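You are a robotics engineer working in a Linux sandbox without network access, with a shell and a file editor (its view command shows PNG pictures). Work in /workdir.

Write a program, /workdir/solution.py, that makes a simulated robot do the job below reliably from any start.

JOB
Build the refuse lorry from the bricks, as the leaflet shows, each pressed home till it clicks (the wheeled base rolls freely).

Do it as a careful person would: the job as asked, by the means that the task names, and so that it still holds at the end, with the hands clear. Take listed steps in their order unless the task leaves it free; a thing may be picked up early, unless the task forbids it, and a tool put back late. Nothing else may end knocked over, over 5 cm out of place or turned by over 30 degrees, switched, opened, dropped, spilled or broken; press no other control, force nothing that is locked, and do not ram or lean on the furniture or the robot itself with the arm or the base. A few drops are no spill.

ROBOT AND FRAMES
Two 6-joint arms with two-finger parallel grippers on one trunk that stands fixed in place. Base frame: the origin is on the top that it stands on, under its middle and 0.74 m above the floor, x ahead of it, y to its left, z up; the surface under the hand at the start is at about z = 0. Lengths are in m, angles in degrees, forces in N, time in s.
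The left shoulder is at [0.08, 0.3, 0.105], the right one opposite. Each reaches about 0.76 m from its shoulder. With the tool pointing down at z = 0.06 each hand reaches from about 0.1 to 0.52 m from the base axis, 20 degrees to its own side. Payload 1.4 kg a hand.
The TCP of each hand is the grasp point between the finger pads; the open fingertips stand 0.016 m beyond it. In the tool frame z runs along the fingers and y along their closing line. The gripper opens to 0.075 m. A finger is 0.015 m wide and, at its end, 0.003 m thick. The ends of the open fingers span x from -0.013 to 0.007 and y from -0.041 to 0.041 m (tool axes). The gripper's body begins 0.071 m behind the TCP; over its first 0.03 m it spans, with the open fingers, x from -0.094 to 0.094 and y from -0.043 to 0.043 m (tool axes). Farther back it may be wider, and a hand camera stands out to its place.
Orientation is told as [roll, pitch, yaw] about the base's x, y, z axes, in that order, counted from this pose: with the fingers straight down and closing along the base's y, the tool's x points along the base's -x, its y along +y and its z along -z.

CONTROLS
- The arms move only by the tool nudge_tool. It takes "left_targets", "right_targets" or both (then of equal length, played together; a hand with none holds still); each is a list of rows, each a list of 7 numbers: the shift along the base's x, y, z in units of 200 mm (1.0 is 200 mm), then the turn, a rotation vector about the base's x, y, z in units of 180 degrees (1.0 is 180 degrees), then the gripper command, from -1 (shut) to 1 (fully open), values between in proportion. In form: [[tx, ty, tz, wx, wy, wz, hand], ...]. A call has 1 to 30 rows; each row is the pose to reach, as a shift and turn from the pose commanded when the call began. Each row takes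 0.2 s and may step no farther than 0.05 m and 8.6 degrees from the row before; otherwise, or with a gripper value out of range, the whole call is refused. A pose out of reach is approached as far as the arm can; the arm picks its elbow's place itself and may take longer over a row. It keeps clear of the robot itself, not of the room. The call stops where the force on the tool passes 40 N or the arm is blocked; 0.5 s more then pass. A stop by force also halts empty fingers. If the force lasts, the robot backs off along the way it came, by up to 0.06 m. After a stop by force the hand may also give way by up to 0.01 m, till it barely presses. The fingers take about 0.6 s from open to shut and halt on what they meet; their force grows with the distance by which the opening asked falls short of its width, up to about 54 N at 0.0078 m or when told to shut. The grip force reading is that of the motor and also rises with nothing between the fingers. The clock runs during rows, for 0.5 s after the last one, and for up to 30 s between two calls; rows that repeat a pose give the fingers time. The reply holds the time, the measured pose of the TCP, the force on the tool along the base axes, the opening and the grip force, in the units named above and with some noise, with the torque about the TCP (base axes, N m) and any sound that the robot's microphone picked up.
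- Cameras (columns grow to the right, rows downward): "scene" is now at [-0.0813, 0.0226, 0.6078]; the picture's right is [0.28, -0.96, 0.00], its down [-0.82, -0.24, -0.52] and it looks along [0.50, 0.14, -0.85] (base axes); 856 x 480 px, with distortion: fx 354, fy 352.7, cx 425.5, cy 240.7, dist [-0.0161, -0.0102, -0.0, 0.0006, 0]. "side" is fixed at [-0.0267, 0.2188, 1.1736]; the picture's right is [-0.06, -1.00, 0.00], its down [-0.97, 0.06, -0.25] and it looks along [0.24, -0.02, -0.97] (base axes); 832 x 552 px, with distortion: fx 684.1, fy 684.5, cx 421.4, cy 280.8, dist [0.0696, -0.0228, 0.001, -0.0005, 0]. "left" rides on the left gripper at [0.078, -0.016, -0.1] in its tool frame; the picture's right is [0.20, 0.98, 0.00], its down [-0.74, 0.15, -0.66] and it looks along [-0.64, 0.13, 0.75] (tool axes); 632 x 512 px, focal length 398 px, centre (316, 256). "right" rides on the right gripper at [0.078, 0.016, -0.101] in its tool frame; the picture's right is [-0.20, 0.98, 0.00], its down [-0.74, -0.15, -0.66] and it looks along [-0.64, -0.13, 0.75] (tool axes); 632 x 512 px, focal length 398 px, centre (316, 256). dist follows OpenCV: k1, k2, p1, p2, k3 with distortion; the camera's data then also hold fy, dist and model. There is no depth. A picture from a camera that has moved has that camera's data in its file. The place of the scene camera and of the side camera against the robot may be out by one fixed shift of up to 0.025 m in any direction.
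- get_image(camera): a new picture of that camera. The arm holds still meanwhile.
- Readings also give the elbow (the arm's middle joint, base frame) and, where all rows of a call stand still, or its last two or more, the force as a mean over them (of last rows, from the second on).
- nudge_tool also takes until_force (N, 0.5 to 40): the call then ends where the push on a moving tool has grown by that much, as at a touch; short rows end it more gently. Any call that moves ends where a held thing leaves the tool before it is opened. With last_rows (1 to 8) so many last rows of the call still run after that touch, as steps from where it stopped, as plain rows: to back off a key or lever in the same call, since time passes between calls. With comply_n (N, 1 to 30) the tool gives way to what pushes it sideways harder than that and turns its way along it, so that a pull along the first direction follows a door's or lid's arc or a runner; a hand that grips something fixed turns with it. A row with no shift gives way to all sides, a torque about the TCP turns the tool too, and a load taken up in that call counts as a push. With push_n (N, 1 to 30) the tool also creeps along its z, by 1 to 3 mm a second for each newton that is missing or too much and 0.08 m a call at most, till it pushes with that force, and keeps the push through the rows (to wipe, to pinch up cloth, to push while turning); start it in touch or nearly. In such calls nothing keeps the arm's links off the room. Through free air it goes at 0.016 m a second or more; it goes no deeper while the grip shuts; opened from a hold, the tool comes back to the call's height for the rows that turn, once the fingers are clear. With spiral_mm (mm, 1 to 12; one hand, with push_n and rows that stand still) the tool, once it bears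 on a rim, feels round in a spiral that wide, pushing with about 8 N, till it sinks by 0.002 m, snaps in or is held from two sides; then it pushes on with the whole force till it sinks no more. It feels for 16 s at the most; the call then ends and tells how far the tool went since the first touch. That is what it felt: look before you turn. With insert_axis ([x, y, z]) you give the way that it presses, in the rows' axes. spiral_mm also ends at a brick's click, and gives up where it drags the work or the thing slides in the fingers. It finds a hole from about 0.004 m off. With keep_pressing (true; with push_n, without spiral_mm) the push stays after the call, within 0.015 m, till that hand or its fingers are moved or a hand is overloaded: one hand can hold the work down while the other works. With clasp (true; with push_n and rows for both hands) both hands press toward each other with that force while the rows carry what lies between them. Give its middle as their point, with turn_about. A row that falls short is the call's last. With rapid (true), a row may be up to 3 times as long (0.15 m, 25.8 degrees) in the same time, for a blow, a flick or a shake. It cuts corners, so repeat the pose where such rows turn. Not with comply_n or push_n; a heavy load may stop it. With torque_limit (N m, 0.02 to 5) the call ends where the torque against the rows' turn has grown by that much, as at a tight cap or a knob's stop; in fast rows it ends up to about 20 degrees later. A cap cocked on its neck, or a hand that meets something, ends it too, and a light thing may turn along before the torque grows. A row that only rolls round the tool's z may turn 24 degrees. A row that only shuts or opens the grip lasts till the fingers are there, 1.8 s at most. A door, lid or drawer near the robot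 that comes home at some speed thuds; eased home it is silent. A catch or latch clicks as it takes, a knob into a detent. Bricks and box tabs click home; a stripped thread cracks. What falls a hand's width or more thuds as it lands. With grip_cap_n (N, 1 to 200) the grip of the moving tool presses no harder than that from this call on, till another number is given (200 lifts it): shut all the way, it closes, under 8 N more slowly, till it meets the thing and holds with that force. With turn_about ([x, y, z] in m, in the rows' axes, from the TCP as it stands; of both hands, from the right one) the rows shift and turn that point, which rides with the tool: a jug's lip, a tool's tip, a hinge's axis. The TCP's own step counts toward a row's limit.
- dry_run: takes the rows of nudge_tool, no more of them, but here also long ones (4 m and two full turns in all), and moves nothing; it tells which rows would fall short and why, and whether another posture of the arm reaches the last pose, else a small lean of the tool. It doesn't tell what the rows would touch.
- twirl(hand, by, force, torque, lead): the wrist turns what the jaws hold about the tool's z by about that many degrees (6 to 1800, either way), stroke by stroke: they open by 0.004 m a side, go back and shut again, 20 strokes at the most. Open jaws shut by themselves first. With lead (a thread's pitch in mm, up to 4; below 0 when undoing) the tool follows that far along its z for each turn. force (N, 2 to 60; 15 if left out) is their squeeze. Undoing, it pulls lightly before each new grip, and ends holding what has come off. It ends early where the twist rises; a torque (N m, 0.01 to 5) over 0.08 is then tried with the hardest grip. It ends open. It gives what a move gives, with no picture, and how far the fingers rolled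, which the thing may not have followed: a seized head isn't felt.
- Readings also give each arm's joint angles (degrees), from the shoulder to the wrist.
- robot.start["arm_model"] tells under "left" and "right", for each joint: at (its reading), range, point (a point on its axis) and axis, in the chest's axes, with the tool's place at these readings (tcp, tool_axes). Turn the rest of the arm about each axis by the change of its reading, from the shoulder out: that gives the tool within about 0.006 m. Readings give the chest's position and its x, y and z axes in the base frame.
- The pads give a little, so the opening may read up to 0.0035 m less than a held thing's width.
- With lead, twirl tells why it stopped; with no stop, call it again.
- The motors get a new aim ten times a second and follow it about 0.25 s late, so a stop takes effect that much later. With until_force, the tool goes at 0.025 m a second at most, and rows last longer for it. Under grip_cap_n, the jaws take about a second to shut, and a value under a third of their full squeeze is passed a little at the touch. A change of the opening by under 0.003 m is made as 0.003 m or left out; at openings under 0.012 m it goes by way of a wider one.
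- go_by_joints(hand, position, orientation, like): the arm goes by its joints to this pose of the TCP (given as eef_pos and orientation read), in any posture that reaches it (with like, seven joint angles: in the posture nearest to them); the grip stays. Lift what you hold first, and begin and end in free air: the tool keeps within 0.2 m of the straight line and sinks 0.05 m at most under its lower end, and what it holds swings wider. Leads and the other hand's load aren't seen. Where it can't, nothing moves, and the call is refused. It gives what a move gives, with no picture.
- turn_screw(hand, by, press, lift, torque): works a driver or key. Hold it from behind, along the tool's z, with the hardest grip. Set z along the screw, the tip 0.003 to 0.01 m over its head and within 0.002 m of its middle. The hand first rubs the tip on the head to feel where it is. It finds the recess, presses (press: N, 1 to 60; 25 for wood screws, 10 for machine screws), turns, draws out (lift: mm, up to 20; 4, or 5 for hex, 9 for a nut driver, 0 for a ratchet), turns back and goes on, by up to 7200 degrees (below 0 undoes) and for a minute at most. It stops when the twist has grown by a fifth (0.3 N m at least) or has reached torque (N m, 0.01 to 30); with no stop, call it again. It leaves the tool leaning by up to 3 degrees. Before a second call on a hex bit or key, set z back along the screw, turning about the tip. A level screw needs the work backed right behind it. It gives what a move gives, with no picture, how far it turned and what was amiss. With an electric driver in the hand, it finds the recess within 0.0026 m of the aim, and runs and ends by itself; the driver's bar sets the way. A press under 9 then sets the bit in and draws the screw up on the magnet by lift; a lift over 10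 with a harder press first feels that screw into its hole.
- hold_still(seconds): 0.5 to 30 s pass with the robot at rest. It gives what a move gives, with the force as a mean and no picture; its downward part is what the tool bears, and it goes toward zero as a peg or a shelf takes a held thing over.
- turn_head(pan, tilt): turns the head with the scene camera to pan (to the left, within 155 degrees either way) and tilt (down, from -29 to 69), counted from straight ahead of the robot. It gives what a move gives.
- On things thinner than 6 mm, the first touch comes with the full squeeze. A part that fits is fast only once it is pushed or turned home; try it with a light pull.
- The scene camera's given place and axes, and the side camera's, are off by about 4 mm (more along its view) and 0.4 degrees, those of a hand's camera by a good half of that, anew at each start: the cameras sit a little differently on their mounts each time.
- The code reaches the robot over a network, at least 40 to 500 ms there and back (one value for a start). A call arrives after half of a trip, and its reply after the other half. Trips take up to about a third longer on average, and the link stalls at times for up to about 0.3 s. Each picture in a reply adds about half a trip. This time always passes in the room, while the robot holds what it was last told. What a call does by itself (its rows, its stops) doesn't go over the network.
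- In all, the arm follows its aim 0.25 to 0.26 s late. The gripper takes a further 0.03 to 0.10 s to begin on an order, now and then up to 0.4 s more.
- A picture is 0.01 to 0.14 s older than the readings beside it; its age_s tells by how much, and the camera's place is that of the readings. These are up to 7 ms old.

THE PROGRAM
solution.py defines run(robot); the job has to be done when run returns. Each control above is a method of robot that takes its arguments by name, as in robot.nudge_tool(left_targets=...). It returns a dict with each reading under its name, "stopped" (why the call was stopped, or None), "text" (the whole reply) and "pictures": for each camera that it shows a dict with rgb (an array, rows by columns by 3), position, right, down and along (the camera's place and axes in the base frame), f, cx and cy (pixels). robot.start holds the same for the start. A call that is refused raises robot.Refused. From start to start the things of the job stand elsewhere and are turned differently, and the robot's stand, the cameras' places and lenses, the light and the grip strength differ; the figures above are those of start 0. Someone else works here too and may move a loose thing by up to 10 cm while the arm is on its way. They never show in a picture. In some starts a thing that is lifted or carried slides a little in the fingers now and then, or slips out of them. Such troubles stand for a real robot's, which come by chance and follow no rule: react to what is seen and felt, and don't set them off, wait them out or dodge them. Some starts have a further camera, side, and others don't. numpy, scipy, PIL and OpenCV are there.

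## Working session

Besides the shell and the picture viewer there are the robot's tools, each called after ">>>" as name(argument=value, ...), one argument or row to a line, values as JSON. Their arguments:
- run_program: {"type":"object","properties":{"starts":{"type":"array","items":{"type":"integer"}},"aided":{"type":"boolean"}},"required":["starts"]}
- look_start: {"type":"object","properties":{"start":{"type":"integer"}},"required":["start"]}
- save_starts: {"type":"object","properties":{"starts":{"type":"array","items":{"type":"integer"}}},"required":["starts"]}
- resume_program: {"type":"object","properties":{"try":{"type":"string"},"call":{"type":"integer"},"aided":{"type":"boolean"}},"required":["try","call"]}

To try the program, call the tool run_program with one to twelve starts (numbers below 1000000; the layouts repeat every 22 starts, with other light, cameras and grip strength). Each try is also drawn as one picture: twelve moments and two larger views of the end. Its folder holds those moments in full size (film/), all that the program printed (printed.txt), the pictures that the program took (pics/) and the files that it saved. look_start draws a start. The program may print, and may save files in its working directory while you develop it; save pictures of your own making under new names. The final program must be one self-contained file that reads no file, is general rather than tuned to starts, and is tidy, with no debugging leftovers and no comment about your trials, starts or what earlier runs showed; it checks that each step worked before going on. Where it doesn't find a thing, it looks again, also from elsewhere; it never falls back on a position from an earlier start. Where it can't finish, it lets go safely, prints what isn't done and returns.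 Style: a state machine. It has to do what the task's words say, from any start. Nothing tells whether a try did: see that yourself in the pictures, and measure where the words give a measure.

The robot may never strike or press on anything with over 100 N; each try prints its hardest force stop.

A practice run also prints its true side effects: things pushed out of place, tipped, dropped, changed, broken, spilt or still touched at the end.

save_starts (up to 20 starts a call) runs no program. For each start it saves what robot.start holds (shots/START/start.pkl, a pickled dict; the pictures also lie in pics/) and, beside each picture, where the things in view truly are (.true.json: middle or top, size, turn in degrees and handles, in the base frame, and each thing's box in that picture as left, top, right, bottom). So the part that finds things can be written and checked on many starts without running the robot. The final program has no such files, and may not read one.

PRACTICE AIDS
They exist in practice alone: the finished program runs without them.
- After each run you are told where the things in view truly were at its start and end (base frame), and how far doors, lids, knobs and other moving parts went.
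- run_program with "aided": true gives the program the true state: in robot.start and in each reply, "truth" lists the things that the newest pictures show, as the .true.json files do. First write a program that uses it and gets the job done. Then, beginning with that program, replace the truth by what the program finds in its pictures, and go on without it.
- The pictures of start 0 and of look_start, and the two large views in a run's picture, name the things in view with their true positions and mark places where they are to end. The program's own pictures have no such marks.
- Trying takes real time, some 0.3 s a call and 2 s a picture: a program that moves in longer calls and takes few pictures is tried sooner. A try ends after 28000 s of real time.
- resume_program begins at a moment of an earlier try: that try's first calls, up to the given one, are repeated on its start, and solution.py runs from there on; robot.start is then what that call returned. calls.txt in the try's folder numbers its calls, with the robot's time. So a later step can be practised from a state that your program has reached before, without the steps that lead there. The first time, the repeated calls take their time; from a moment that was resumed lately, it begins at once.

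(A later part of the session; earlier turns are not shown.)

```bash
cd /workdir && wc -l dev/src/*.py && ls dev runs | head -80
```

```text
  146 dev/src/10_geometry.py
  146 dev/src/20_parts.py
  203 dev/src/30_vision.py
  174 dev/src/40_kinematics.py
   94 dev/src/44_room.py
  221 dev/src/46_world.py
  285 dev/src/50_arm.py
   43 dev/src/60_search.py
  181 dev/src/70_plans.py
  334 dev/src/80_job.py
 1827 total
dev:
build.py
debug.py
draw.py
exp1.py
exp2.py
exp3.py
exp_collect.py
exp_stock.py
exph.py
lib.py
m0.png
m1.png
m2.png
m3.png
old
replay.py
src
sweep.pkl
t.png
t2.png
util.py
views.pkl

runs:
003_start1
004_start1
005_start0
006_start0
006_start3
006_start8
007_start3
008_start9
009_start9
010_start9
011_start9
012_start9
013_start9
014_start9
015_start9
016_start9
017_start9
018_start9
019_start9
020_start9
021_start9
022_start9
023_start9
024_start0
024_start1
024_start12
```

```bash
cd /workdir && cat dev/src/10_geometry.py dev/src/20_parts.py; ls dev/src
```

```text
"""Builds the refuse lorry of the leaflet from the loose bricks on the table."""
import itertools
from collections import Counter
from functools import cached_property

import cv2
import numpy as np
from scipy.linalg import block_diag
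from scipy.spatial import ConvexHull
from scipy.spatial.transform import Rotation

MM = 0.001
DEG = np.pi / 180
UP = np.array([0.0, 0.0, 1.0])
DOWN = np.diag([-1.0, 1.0, -1.0])


# ---------------------------------------------------------------- geometry

def rx(a):
    c, s = np.cos(a), np.sin(a)
    return np.array([[1, 0, 0], [0, c, -s], [0, s, c]])


def ry(a):
    c, s = np.cos(a), np.sin(a)
    return np.array([[c, 0, s], [0, 1, 0], [-s, 0, c]])


def rz(a):
    c, s = np.cos(a), np.sin(a)
    return np.array([[c, -s, 0], [s, c, 0], [0, 0, 1]])


def pose(rotation=None, place=(0, 0, 0)):
    T = np.eye(4)
    if rotation is not None:
        T[:3, :3] = rotation
    T[:3, 3] = place
    return T


def shift(x=0.0, y=0.0, z=0.0):
    return pose(None, (x, y, z))


def flat(x, y, yaw):
    return pose(rz(yaw), (x, y, 0))


def flat_terms(T):
    return np.array([T[0, 3], T[1, 3], np.arctan2(T[1, 0], T[0, 0])])


def inv(T):
    return pose(T[:3, :3].T, -T[:3, :3].T @ T[:3, 3])


def apply(T, points):
    return np.asarray(points) @ T[:3, :3].T + T[:3, 3]


def rotvec(R):
    return Rotation.from_matrix(R).as_rotvec()


def exp6(x):
    return pose(cv2.Rodrigues(np.array(x[3:], float))[0], x[:3])


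def log6(T):
    return np.r_[T[:3, 3], rotvec(T[:3, :3])]


def adjoint(T):
    """Carries a small motion (shift, turn) from the frame T into T's parent."""
    R, p = T[:3, :3], T[:3, 3]
    A = np.zeros((6, 6))
    A[:3, :3] = A[3:, 3:] = R
    A[:3, 3:] = np.array([[0, -p[2], p[1]], [p[2], 0, -p[0]], [-p[1], p[0], 0]]) @ R
    return A


def bearing(v):
    return np.arctan2(v[1], v[0])


def wrap(a, period=2 * np.pi):
    return (a + period / 2) % period - period / 2


def unit(v):
    return v / (np.linalg.norm(v, axis=-1, keepdims=True) + 1e-12)


def between(A, B, t):
    """The pose a share t of the way from A to B."""
    return A @ exp6(log6(inv(A) @ B) * t)


class Solid:
    """A convex body, kept as its corners and its bounding planes."""

    def __init__(self, corners, planes=None):
        self.corners = np.asarray(corners, float)
        if planes is None:
            planes = np.unique(ConvexHull(self.corners).equations.round(6), axis=0)
        self.planes = planes

    def moved(self, T):
        normals = self.planes[:, :3] @ T[:3, :3].T
        return Solid(apply(T, self.corners), np.c_[normals, self.planes[:, 3] - normals @ T[:3, 3]])

    def distance(self, points):
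        """How far the points lie outside (a lower bound); negative inside."""
        return (points @ self.planes[:, :3].T + self.planes[:, 3]).max(-1)

    def hides(self, points, eye, grow):
        room = grow - (points @ self.planes[:, :3].T + self.planes[:, 3])
        rate = (eye - points) @ self.planes[:, :3].T
        t = room / np.where(np.abs(rate) < 1e-12, 1e-12, rate)
        return np.where(rate < 0, t, 0).max(1) < np.where(rate >= 0, t, 1).min(1)



def box(low, high):
    corners = np.array(list(itertools.product(*zip(low, high))), float)
    return Solid(corners, np.c_[np.r_[np.eye(3), -np.eye(3)], np.r_[np.negative(high), low]])


def box_round(points, margin=0.0):
    return box(np.min(points, axis=0) - margin, np.max(points, axis=0) + margin)


class Obstacles:
    """Solids with six planes at most, each with a margin, against which balls are tested all at once."""

    def __init__(self, *groups):
        self.planes = np.array([np.resize(solid.planes, (6, 4)) - [0, 0, 0, margin]
                                for solids, margin in groups for solid in solids])

    def distance(self, points):
        return (self.planes[..., :3] @ points.T + self.planes[..., 3:]).max(1).min(0)

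    def clearance(self, balls):
        return (self.distance(balls[:, :3]) - balls[:, 3]).min()

# ---------------------------------------------------------------- the parts and the leaflet's steps

PITCH, BRICK, PLATE, DECK = 16 * MM, 19.2 * MM, 6.4 * MM, 31.6 * MM
STUD, STUD_OUTER, STUD_INNER, SEAM = 4.3 * MM, 4.6 * MM, 2.9 * MM, 0.25 * MM


class Shape:
    """Sample points on a thing's edges, and the convex bodies it is made of.

    Its origin is the middle of its underside, and x runs along its length.
    """

    def __init__(self):
        self.points, self.tangents, self.brighter = np.zeros((3, 0, 3))
        self.solids, self.studs = [], []

    def add(self, points, tangents, brighter=0.0):
        self.points = np.r_[self.points, points]
        self.tangents = np.r_[self.tangents, np.broadcast_to(tangents, points.shape)]
        self.brighter = np.r_[self.brighter, np.broadcast_to(brighter, points.shape)]

    def line(self, a, b):
        count = max(1, int(np.linalg.norm(b - a) / (1.5 * MM)))
        self.add(a + np.outer((np.arange(count) + 0.5) / count, b - a), unit(b - a))

    def loop(self, corners):
        for a, b in zip(corners, np.roll(corners, 1, axis=0)):
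            self.line(a, b)

    def ring(self, T, radius, count, outside=0):
        """A circle round the z axis of T; outside is +1 or -1 where that side is brighter or darker."""
        a = (np.arange(count) + 0.5) * 2 * np.pi / count
        out = np.c_[np.cos(a), np.sin(a), 0 * a] @ T[:3, :3].T
        self.add(T[:3, 3] + radius * out, np.cross(T[:3, 2], out), outside * out)
        return T[:3, 3] + radius * out

    def prism(self, half_length, profile):
        ends = [np.array([[s * half_length, y, z] for y, z in profile]) for s in (-1, 1)]
        for end in ends:
            self.loop(end)
        for a, b in zip(*ends):
            self.line(a, b)
        self.solids.append(Solid(np.vstack(ends)))

    def block(self, half_length, half_width, low, high):
        self.prism(half_length, [(-half_width, low), (half_width, low), (half_width, high), (-half_width, high)])

    def cylinder(self, T, radius, low, high, count):
        rims = [self.ring(T @ shift(z=z), radius, count)[::count // 16] for z in (low, high)]
        self.solids.append(Solid(np.vstack(rims)))

    def stud_grid(self, columns, rows, z, y=0.0):
        for i, j in itertools.product(range(columns), range(rows)):
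            top = shift((i - (columns - 1) / 2) * PITCH, y + (j - (rows - 1) / 2) * PITCH, z + STUD)
            self.ring(top, STUD_INNER, 12, 1)
            self.ring(top, STUD_OUTER, 12, -1)
            self.studs.append(top[:3, 3])

    def corners(self):
        return np.vstack([solid.corners for solid in self.solids] + self.studs)

    def joined(self, other, T):
        """This shape with another one set on it at T; edges that end up buried are left out."""
        whole = Shape()
        solids = [s.moved(T) for s in other.solids]
        keep = np.min([s.distance(self.points) for s in solids], axis=0) > -1 * MM
        whole.add(self.points[keep], self.tangents[keep], self.brighter[keep])
        points = apply(T, other.points)
        fresh = np.min([s.distance(points) for s in self.solids], axis=0) > 0.5 * MM
        whole.add(points[fresh], other.tangents[fresh] @ T[:3, :3].T, other.brighter[fresh] @ T[:3, :3].T)
        whole.solids = self.solids + solids
        whole.studs = [p for p in self.studs if min(s.distance(p) for s in solids) > 0]
        whole.studs += [apply(T, p) for p in other.studs]
        return whole


class Kind:
    """A sort of part: its colour, size, shape and the turn after which it looks the same."""

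    def __init__(self, name, colour, columns, rows, height, form="brick"):
        self.name, self.colour, self.height, self.form = name, colour, height, form
        self.length, self.width = columns * PITCH, rows * PITCH
        self.period = 2 * np.pi if form == "slope" else np.pi / 2 if columns == rows else np.pi
        self.shape = shape = Shape()
        x, y = self.length / 2 - SEAM, self.width / 2 - SEAM
        if form == "slope":
            shape.prism(x, [(-y, SEAM), (y, SEAM), (y, height), (0, height), (-y, PLATE)])
        elif form == "round":
            shape.cylinder(pose(), x - 0.15 * MM, SEAM, height, 64)
        elif form == "base":
            shape.block(x, y, height - 9.8 * MM, height)
            for along, side in itertools.product((-1, 1), (-1, 1)):
                axle = pose(rx(-side * np.pi / 2), (along * 49 * MM, 0, 13.8 * MM))
                shape.cylinder(axle, 13.6 * MM, 33.6 * MM, 46.4 * MM, 16)
        else:
            shape.block(x, y, SEAM, height)
        if form == "slope":
            shape.stud_grid(columns, 1, height, PITCH / 2)
        elif form != "tile":
            shape.stud_grid(columns, rows, height)


BASE = Kind("wheeled base", "dark", 8, 4, DECK, "base")
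GREEN = Kind("green 2x4 brick", "green", 4, 2, BRICK)
SLOPE = Kind("green sloped brick", "green", 4, 2, BRICK, "slope")
BLACK_PLATE = Kind("black plate", "dark", 4, 2, PLATE)
WHITE_PLATE = Kind("white plate", "pale", 4, 2, PLATE)
WINDOW = Kind("window frame", "pale", 4, 1, 2 * BRICK, "window")
ORANGE = Kind("orange 2x4 brick", "orange", 4, 2, BRICK)
ORANGE_SLIM = Kind("orange 1x4 brick", "orange", 4, 1, BRICK)
ORANGE_PLATE = Kind("orange plate", "orange", 4, 2, PLATE)
GREY_TILE = Kind("grey tile", "pale", 4, 2, PLATE, "tile")
BLUE = Kind("blue 2x2 brick", "blue", 2, 2, BRICK)
BEACON = Kind("yellow round brick", "yellow", 2, 2, BRICK, "round")
YELLOW_TILE = Kind("yellow tile", "yellow", 2, 2, PLATE, "tile")
KINDS = [BASE, GREEN, SLOPE, BLACK_PLATE, WHITE_PLATE, WINDOW, ORANGE, ORANGE_SLIM, ORANGE_PLATE,
         GREY_TILE, BLUE, BEACON, YELLOW_TILE]


class Slot:
    """A part's place in the lorry: in studs from the middle of the base, in plates above its deck, and its turn."""

    def __init__(self, step, kind, x, y, level, turn):
        self.step, self.kind = step, kind
        self.pose = pose(rz(turn * DEG), (x * PITCH, y * PITCH, DECK + level * PLATE))
        self.camera_side = np.array([-np.sign(x), -float(x == 0), 0])

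    def pose_for(self, seat):
        """Of the part's equivalent poses, the one that has the hand's camera over the lorry's middle."""
        turns = np.arange(0, 2 * np.pi - 0.1, self.kind.period)
        return max((self.pose @ flat(0, 0, turn) for turn in turns),
                   key=lambda T: (T @ inv(seat))[:3, 0] @ self.camera_side)


# The cab is at +x and the building arm at -y.
LEAFLET = [Slot(*entry) for entry in (
    (2, GREEN, 0, -1, 0, 0), (2, GREEN, 0, 1, 0, 0),
    (3, BLACK_PLATE, -3, 0, 0, 90), (3, BLACK_PLATE, 3, 0, 0, 90),
    (4, ORANGE, 3, 0, 1, 90), (4, WHITE_PLATE, 1, 0, 3, 90), (4, WHITE_PLATE, -1, 0, 3, 90),
    (5, GREEN, 0, -1, 4, 0), (5, GREEN, 0, 1, 4, 0),
    (6, SLOPE, -1, 0, 7, -90), (6, GREEN, 1, 0, 7, 90),
    (7, ORANGE_SLIM, 2.5, 0, 4, 90), (7, ORANGE_SLIM, 2.5, 0, 7, 90), (7, WINDOW, 3.5, 0, 4, 90),
    (8, GREY_TILE, 1, 0, 10, 90), (8, ORANGE_PLATE, 3, 0, 10, 90),
    (9, BLUE, -3, 0, 1, 90), (9, BLUE, -3, 0, 4, 90),
    (10, YELLOW_TILE, -3, 0, 7, 90), (10, BEACON, 3, 0, 11, 90))]
10_geometry.py
20_parts.py
30_vision.py
40_kinematics.py
44_room.py
46_world.py
50_arm.py
60_search.py
70_plans.py
80_job.py
```

```bash
cd /workdir && cat dev/src/30_vision.py dev/src/40_kinematics.py
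```

```text
# ---------------------------------------------------------------- fitting shapes to pictures

class Fit:
    """A shape's pose in a camera's frame, what the picture tells of it, and how well the edges agree."""

    def __init__(self, seen, information=np.zeros((6, 6)), tension=np.zeros(6), score=0.0, count=0, share=0.0):
        self.seen, self.information, self.tension = seen, information, tension
        self.score, self.count, self.share = score, count, share

    def evidence(self):
        return self.count * (self.score - 0.5)

    def pull(self, expected):
        """The picture's own measure of the way from an expected pose, times the information."""
        return self.tension + self.information @ log6(inv(expected) @ self.seen)


def camera_pose(picture):
    u, _, v = np.linalg.svd(np.c_[picture["right"], picture["down"], picture["along"]])
    return pose(u @ v, picture["position"])


def grown(mask, pixels):
    return cv2.dilate(mask.astype(np.uint8), np.ones((2 * pixels + 1,) * 2)) > 0


class View:
    """One picture, free of distortion, with the means to tell its colours and fit shapes to its edges."""

    MARGIN = 100

    def __init__(self, picture):
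        self.focal = picture["f"]
        self.centre = np.array([picture["cx"], picture["cy"]]) - 0.5
        self.rgb = np.ascontiguousarray(picture["rgb"])
        self.height, self.width = self.rgb.shape[:2]
        if picture.get("dist") is not None:
            ideal = np.array([[self.focal, 0, self.centre[0]], [0, self.focal, self.centre[1]], [0, 0, 1]])
            real = ideal.copy()
            real[1, 1] = picture.get("fy", self.focal)
            self.rgb = cv2.undistort(self.rgb, real, np.array(picture["dist"], float), None, ideal)
        self.camera = camera_pose(picture)
        self.smooth = cv2.GaussianBlur(self.rgb.astype(np.float32), (0, 0), 0.7) + 25
        self.last_row = self.height - 4
        self.screens = []

    def project(self, points):
        return points[..., :2] / np.maximum(points[..., 2:], 1e-3) * self.focal + self.centre

    def rays(self, pixels):
        pixels = np.asarray(pixels, float)
        return np.concatenate([(pixels - self.centre) / self.focal, np.ones_like(pixels[..., :1])], -1)

    def on_level(self, pixels, z=0.0):
        rays = self.rays(pixels) @ self.camera[:3, :3].T
        return self.camera[:3, 3] + rays * (z - self.camera[2, 3]) / np.minimum(rays[..., 2:], -1e-3)

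    def sample(self, image, points, camera=None):
        """The image's values where it shows these points of the room; 0 for points out of view."""
        pixels = self.project(apply(inv(self.camera if camera is None else camera), points))
        inside = (pixels >= 0).all(-1) & (pixels < [self.width - 1, self.last_row]).all(-1)
        pixels = np.round(pixels * inside[..., None]).astype(int)
        return image[pixels[..., 1], pixels[..., 0]] * inside

    def outline(self, points):
        return cv2.convexHull(np.clip(self.project(points), -2000, 2000).round().astype(np.int32))

    def silhouette(self, points):
        """The mask of the hull of some points in the camera's frame."""
        mask = np.zeros((self.height, self.width), np.uint8)
        return cv2.fillConvexPoly(mask, self.outline(points), 1) > 0

    @cached_property
    def colours(self):
        """A mask for each colour, told by how it differs from the pale green of the table."""
        red, green, blue = cv2.split(np.log(cv2.GaussianBlur(self.smooth, (0, 0), 0.8) - 17))
        traits = [green - (red + blue) / 2, red - blue, red - green, (red + green + blue) / 3]
        likely = ((traits[0] > 0.05) & (traits[0] < 0.2) & (traits[3] > 4.2))[::4, ::4]
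        usual = [np.median(trait[::4, ::4][likely]) for trait in traits] if likely.sum() > 200 else [0.1, 0, -0.1, 5]
        tint, warmth, redness, light = (trait - np.float32(value) for trait, value in zip(traits, usual))
        warm, cold = warmth > 0.6, (warmth < -0.5) & (warmth < redness - 0.3)
        orange = warm & (redness - 0.1 > 0.24 * warmth)
        verdant = (tint > 0.25) & ~warm & ~cold
        plain = ((tint < -0.05) | (light < -1.1)) & ~grown(warm | cold | verdant, 2)
        return {"orange": orange, "yellow": warm & ~orange, "blue": cold, "green": verdant, "plain": plain,
                "dark": plain & (light < -0.8), "pale": plain & (light >= -0.8),
                "table": (tint > -0.05) & (tint < 0.15) & (np.abs(warmth) < 0.3) & (light > -1.1)}

    @cached_property
    def unscreened(self):
        """The mask of what the hand, and what it holds, leave open."""
        hidden = np.zeros((self.height, self.width), bool)
        hidden[self.last_row:] = True
        for solid in self.screens:
            hidden |= self.silhouette(solid.corners)
        return ~grown(hidden, 14)

    def visible(self, shape, seen, screens=()):
        """The samples of a shape that nothing screens, and how many face the camera in all."""
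        eye = inv(seen)[:3, 3]
        index = np.arange(len(shape.points))
        for solid in shape.solids:
            index = index[~solid.hides(shape.points[index], eye, -0.15 * MM)]
        if shape.studs:
            index = index[~behind_studs(shape.points[index], np.array(shape.studs), eye)]
        facing = len(index)
        pixels = self.project(apply(seen, shape.points[index]))
        index = index[(pixels > 3).all(1) & (pixels < [self.width - 4, self.last_row]).all(1)]
        for solid in list(self.screens) + list(screens):
            index = index[~solid.hides(apply(seen, shape.points[index]), np.zeros(3), 1 * MM)]
        return index, facing

    def edges_near(self, shape, index, seen, reach):
        """For each sample: its point, the edge's normal, the way to the nearest edge, and its strength."""
        points = apply(seen, shape.points[index])
        pixels = self.project(points)
        along = unit(self.project(points + shape.tangents[index] @ seen[:3, :3].T * 1e-4) - pixels)
        normals = np.c_[-along[:, 1], along[:, 0]]
        brighter = self.project(points + shape.brighter[index] @ seen[:3, :3].T * 1e-4) - pixels
        sign = np.sign((brighter * normals).sum(1))[:, None]
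        steps = np.arange(-reach - 1, reach + 1.01, 0.5)
        grid = (pixels[:, None] + steps[None, :, None] * normals[:, None]).astype(np.float32)
        profile = cv2.remap(self.smooth, grid[..., 0], grid[..., 1], cv2.INTER_CUBIC, borderMode=cv2.BORDER_REPLICATE)
        profile /= profile.mean(1, keepdims=True)
        change, steps = profile[:, 2:] - profile[:, :-2], steps[1:-1]
        slope = np.where(sign != 0, np.maximum(change.sum(2) * sign / 3 ** 0.5, 0), np.linalg.norm(change, axis=2))
        peaks = (slope[:, 1:-1] >= slope[:, :-2]) & (slope[:, 1:-1] > slope[:, 2:])
        merit = peaks * np.sqrt(slope[:, 1:-1]) * np.exp(-(steps[1:-1] / reach) ** 2)
        best, row = merit.argmax(1) + 1, np.arange(len(index))
        before, top, after = slope[row, best - 1], slope[row, best], slope[row, best + 1]
        strength = (merit.max(1) > 0) * top ** 2 / (top ** 2 + 0.05 ** 2)
        offset = steps[best] + 0.25 * (before - after) / np.minimum(before - 2 * top + after, -1e-6)
        return points, normals, np.where(strength > 0, offset, 0), strength

    def fit(self, shape, seen, expected, spread, screens=(), reaches=(5, 4, 3, 2, 2)):
        """Pulls a shape from a first pose on to the picture's edges, given an expected pose and its covariance."""
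        weight = np.linalg.inv(spread)
        for turn, reach in enumerate(reaches):
            if turn in (0, len(reaches) - 2):
                index, facing = self.visible(shape, seen, screens)
                if len(index) < 25:
                    return Fit(seen)
            points, normals, offset, strength = self.edges_near(shape, index, seen, reach)
            pull = np.c_[normals, -(normals * points[:, :2]).sum(1) / points[:, 2]] * self.focal / points[:, 2:]
            pull = pull @ seen[:3, :3]
            J = np.c_[pull, np.cross(shape.points[index], pull)]
            step, home = np.zeros(6), log6(inv(seen) @ expected)
            for _ in range(3):
                trust = 0.25 * strength / (1 + ((offset - J @ step) / (0.25 * reach)) ** 2)
                information = J.T @ (J * trust[:, None])
                step = np.linalg.solve(information + weight, J.T @ (trust * offset) + weight @ home)
            seen = seen @ exp6(step)
        score = np.mean(strength * np.exp(-((offset - J @ step) / 1.2) ** 2))
        return Fit(seen, information, weight @ (step - home), score, len(index), len(index) / facing)

    @cached_property
    def edge_maps(self):
        """Edge strength in eight directions, at half size and with a blank margin."""
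        tone = np.log(self.smooth)
        gx, gy = cv2.Sobel(tone, -1, 1, 0) / 8, cv2.Sobel(tone, -1, 0, 1) / 8
        xx, xy, yy = (np.einsum("ijk,ijk->ij", a, b) for a, b in ((gx, gx), (gx, gy), (gy, gy)))
        scale = 1 / (xx + yy + 0.04 ** 2)
        cos, sin, total = (xx - yy) * scale, 2 * xy * scale, (xx + yy) * scale
        maps = []
        for a in np.arange(8, dtype=np.float32) * np.float32(np.pi / 4):
            strength = np.maximum(cos * np.cos(a) + sin * np.sin(a) - 0.3 * total, 0) / 0.7
            strength = cv2.dilate(strength, np.ones((3, 3)))
            maps.append(np.pad(cv2.resize(strength, None, fx=0.5, fy=0.5, interpolation=cv2.INTER_AREA), self.MARGIN))
        return np.array(maps, np.float32)

    def slide(self, shape, seen, reach, screens=()):
        """Slides a shape across the picture, up to reach pixels, to where it covers most edges."""
        radius = int(min(reach, 180) / 2)
        index, _ = self.visible(shape, seen, screens)
        if len(index) < 25:
            return 0.0, seen
        index = index[np.linspace(0, len(index) - 1, min(300, len(index))).astype(int)]
        points = apply(seen, shape.points[index])
        pixels = self.project(points)
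        along = self.project(points + shape.tangents[index] @ seen[:3, :3].T * 1e-4) - pixels
        bins = np.round(np.arctan2(along[:, 0], -along[:, 1]) / (np.pi / 8)).astype(int) % 8
        size = 2 * radius + 1
        votes = np.zeros((size, size), np.float32)
        for b, (u, v) in zip(bins, np.round((pixels - 0.5) / 2).astype(int) + self.MARGIN - radius):
            votes += self.edge_maps[b, v:v + size, u:u + size]
        v, u = np.unravel_index(votes.argmax(), votes.shape)
        middle = pixels.mean(0)
        old, new = unit(self.rays(middle)), unit(self.rays(middle + 2 * np.array([u - radius, v - radius])))
        return votes.max() / len(index), exp6(np.r_[0, 0, 0, np.cross(old, new)]) @ seen


def behind_studs(points, tops, eye):
    """Which points the studs with these tops hide from the eye."""
    rays = eye - points
    rise = np.maximum(rays[:, 2:], 1e-6)
    low = np.maximum((tops[:, 2] - STUD - points[:, 2:]) / rise, 0)
    high = (tops[:, 2] - points[:, 2:]) / rise
    gap = tops[None, :, :2] - points[:, None, :2]
    nearest = (gap * rays[:, None, :2]).sum(2) / ((rays[:, :2] ** 2).sum(1, keepdims=True) + 1e-12)
    miss = gap - np.clip(nearest, low, np.maximum(high, low))[..., None] * rays[:, None, :2]
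    return (((miss ** 2).sum(2) < STUD_OUTER ** 2) & (high * rise > 0.3 * MM)).any(1)


# ---------------------------------------------------------------- the arm's kinematics, bulk and calibration

# Joints: swing, shoulder, elbow, wrist pitch, wrist roll, twist.
# At zero the upper arm is upright, the forearm level and the tool points down.
LOWEST = np.array([-140, -86, -86, -176, -86, -116]) * DEG
HIGHEST = np.array([140, 116, 76, -3, 86, 116]) * DEG
STIFFNESS = np.array([80.0, 80.0, 80.0, 10.0, 10.0, 10.0])
FRICTION_LAG = np.array([0.4, 0.95, 0.75, 0.62, 0.66, 0.6]) * DEG
UPPER_ARM, FOREARM = np.array([0, 0, 0.264]), np.array([0.245, 0, 0.06])
WRIST, HAND = np.array([0, 0, -0.074]), np.array([-0.044, 0, -0.1663])
SHOULDER_OUT = 0.02
TIP, OPENING = 16 * MM, 75 * MM


def chain(q, foot):
    """Points on the six joint axes, the axes, and the pose of the TCP."""
    swung = rz(q[0])
    shoulder = foot + swung[:, 0] * SHOULDER_OUT
    elbow = shoulder + swung @ ry(q[1]) @ UPPER_ARM
    wrist = elbow + swung @ ry(q[1] + q[2]) @ FOREARM
    pitched = swung @ ry(q[1] + q[2] + q[3])
    knuckle = wrist + pitched @ WRIST
    R = pitched @ rx(q[4]) @ rz(q[5])
    points = np.array([foot, shoulder, elbow, wrist, knuckle, knuckle])
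    axes = np.array([UP, swung[:, 1], swung[:, 1], swung[:, 1], pitched[:, 0], R[:, 2]])
    return points, axes, pose(R @ DOWN, knuckle + R @ HAND)


def forward(q, foot):
    return chain(q, foot)[2]


def jacobian(q, foot, point):
    points, axes, _ = chain(q, foot)
    return np.vstack([np.cross(axes, point - points).T, axes.T])


def inverse(T, foot):
    """The joint angles for a pose of the TCP, or None where it is beyond the arm's length."""
    R = T[:3, :3] @ DOWN
    knuckle = T[:3, 3] - R @ HAND - foot
    swing = np.arctan2(knuckle[1], knuckle[0])
    R = rz(-swing) @ R
    pitch = np.arctan2(R[0, 2], R[2, 2])
    out = np.hypot(knuckle[0], knuckle[1]) - SHOULDER_OUT - WRIST[2] * np.sin(pitch)
    high = knuckle[2] - WRIST[2] * np.cos(pitch)
    upper, fore, span = UPPER_ARM[2], np.hypot(FOREARM[0], FOREARM[2]), np.hypot(out, high)
    if not upper - fore < span < upper + fore:
        return None
    shoulder = np.arctan2(out, high) - np.arccos((upper ** 2 + span ** 2 - fore ** 2) / (2 * upper * span))
    elbow = np.arccos((span ** 2 - upper ** 2 - fore ** 2) / (2 * upper * fore)) - np.arctan2(FOREARM[0], FOREARM[2])
    return np.array([swing, shoulder, elbow, pitch - shoulder - elbow,
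                     -np.arcsin(np.clip(R[1, 2], -1, 1)), np.arctan2(R[1, 0], R[1, 1])])


def finger_solids(gap):
    """The two fingers in the tool frame, each as a slim end and a thick root."""
    end = [(7, 0, 16), (7, 3, 16), (-7.5, 0, 16), (-7.5, 3, 16), (7, 0.5, -15), (7, 7, -15), (-31, 1, -15), (-31, 4, -15)]
    root = end[4:] + [(7, 3, -65), (7, 24, -65), (7, 24, -50), (-60, 3, -52), (-60, 12, -52), (-60, 3, -71), (-60, 20, -71)]
    return [Solid(np.array(part) * [MM, side * MM, MM] + [0, side * gap / 2, 0])
            for side in (-1, 1) for part in (end, root)]


def hand_balls(gap, side):
    """Balls (x, y, z, radius) in the tool frame that fill the fingers, the gripper and the camera."""
    out = 1 if side == "right" else -1
    balls = [(x, y, -75, 22) for x in (-72, -43, -14) for y in (-24, 24)]
    balls += [(-44, 0, -110, 34), (-44, 0, -150, 34), (-44, 0, -185, 40)]
    balls += [(20, 10 * out, -100, 12), (48, 13 * out, -100, 12), (80, 16 * out, -103, 24)]
    blade = [(14, -6, 2), (7, -10, 2.5), (-1, -16, 3), (-10, -23, 4), (-21, -30, 6), (-37, -40, 9), (-56, -68, 14)]
    for (z, far, radius), sign in itertools.product(blade, (-1, 1)):
        balls += [(x, sign * (gap / MM / 2 + radius - 0.5), z, radius) for x in np.linspace(7 - radius, far, 4)]
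    return np.array(balls) * MM


def link_balls(points):
    """Balls along the upper arm and the forearm, given the points on the joint axes."""
    _, shoulder, elbow, wrist = points[:4]
    upper = [np.r_[shoulder + t * (elbow - shoulder), 0.045] for t in (0.5, 0.75, 1.0)]
    bulge = elbow + (wrist - elbow) * 0.2 + 0.035 * UP
    return np.array(upper + [np.r_[bulge + t * (wrist - bulge), 0.042] for t in (0, 0.33, 0.67, 1)])


def segment_distance(points, a, b):
    along = np.clip((points - a) @ (b - a) / ((b - a) @ (b - a)), 0, 1)
    return np.linalg.norm(points - a - np.outer(along, b - a), axis=1)


class Filter:
    """A Kalman filter over the errors of both arms and the places of all things."""

    def __init__(self):
        self.mean, self.covariance = np.zeros(0), np.zeros((0, 0))

    def add(self, mean, covariance):
        index = len(self.mean) + np.arange(len(mean))
        self.mean = np.r_[self.mean, mean]
        self.covariance = block_diag(self.covariance, covariance)
        return index

    def loosen(self, index, spread):
        self.covariance[index, index] += np.square(spread)

    def spread(self, index, slopes):
        return slopes @ self.covariance[np.ix_(index, index)] @ slopes.T

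    def update(self, index, slopes, spread, information, pull):
        """Takes in a measurement, in information form, of a deviation whose covariance was spread."""
        after = np.linalg.inv(information + np.linalg.inv(spread))
        gain = self.covariance[:, index] @ slopes.T @ np.linalg.inv(spread)
        self.mean += gain @ after @ pull
        self.covariance -= gain @ (spread - after) @ gain.T
        self.covariance = (self.covariance + self.covariance.T) / 2


class Calibration:
    """How the hand and its camera truly lie for given joint readings.

    The unknowns are the joints' offsets, their sag under the arm's weight and their play, a shift of
    the whole arm, and the camera's seat. They follow from sights of things that rest on the table.
    """

    JOINTS, SHIFT, SEAT = slice(0, 15), slice(15, 18), slice(18, 24)
    SPREAD = np.r_[np.r_[1.5, 1.5, 1.5, 3, 3, 3, 0.7, 0.5, 0.5, [0.1] * 6] * DEG, [2.5 * MM] * 6, [0.3 * DEG] * 3]
    EXPECTED = np.r_[np.zeros(9), -0.18 * DEG, np.zeros(14)]
    DRIFT = np.r_[0, [0.02 * DEG] * 5, np.zeros(18)]
    JITTER = np.array([0.1, 0.1, 0.12, 0.15, 0.12, 0.1]) * DEG
    FLOOR = np.array([0.3 * MM] * 3 + [0.15 * DEG] * 3)

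    def __init__(self, estimate, foot, mount, first):
        self.estimate, self.stated_foot, self.stated_mount = estimate, foot, mount
        # The TCP itself is read nearly right in the first pose, which ties the shift to the joints' errors.
        tie = np.eye(len(self.SPREAD))
        tie[self.SHIFT, self.JOINTS] = -jacobian(first, foot, forward(first, foot)[:3, 3])[:3] @ self.terms(first, 0)
        self.index = estimate.add(self.EXPECTED, tie @ np.diag(self.SPREAD ** 2) @ tie.T)

    @staticmethod
    def terms(q, slack):
        """The joint errors that each of the joints' unknowns brings about."""
        sag = np.zeros((6, 3))
        sag[1:4] = np.diag([np.sin(q[1]) - 0.4, np.cos(q[1] + q[2]) - 0.9, np.sin(q[1] + q[2] + q[3])])
        return np.hstack([np.eye(6), sag, np.eye(6) * slack])

    def error(self, q, slack=0.0):
        return self.terms(q, slack) @ self.estimate.mean[self.index[self.JOINTS]]

    def foot(self):
        return self.stated_foot + self.estimate.mean[self.index[self.SHIFT]]

    def mount(self):
        return self.stated_mount @ exp6(self.estimate.mean[self.index[self.SEAT]])

    def chain(self, q, slack=0.0):
        return chain(q + self.error(q, slack), self.foot())

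    def tool(self, q, slack=0.0):
        return self.chain(q, slack)[2]

    def jacobian(self, q, point):
        return jacobian(q + self.error(q), self.foot(), point)

    def readings_for(self, T):
        q = inverse(T, self.foot())
        return None if q is None else q - self.error(q - self.error(q))

    def effects(self, q, slack, seen):
        """How the unknowns shift a pose in the camera's frame, and the covariance of what they leave out."""
        place = self.tool(q, slack) @ self.mount() @ seen
        turn = np.kron(np.eye(2), place[:3, :3].T)
        by_joints = turn @ self.jacobian(q, place[:3, 3])
        noise = by_joints @ np.diag(self.JITTER ** 2) @ by_joints.T + np.diag(self.FLOOR ** 2)
        return -np.c_[by_joints @ self.terms(q, slack), turn[:, :3], adjoint(inv(seen))], noise
```

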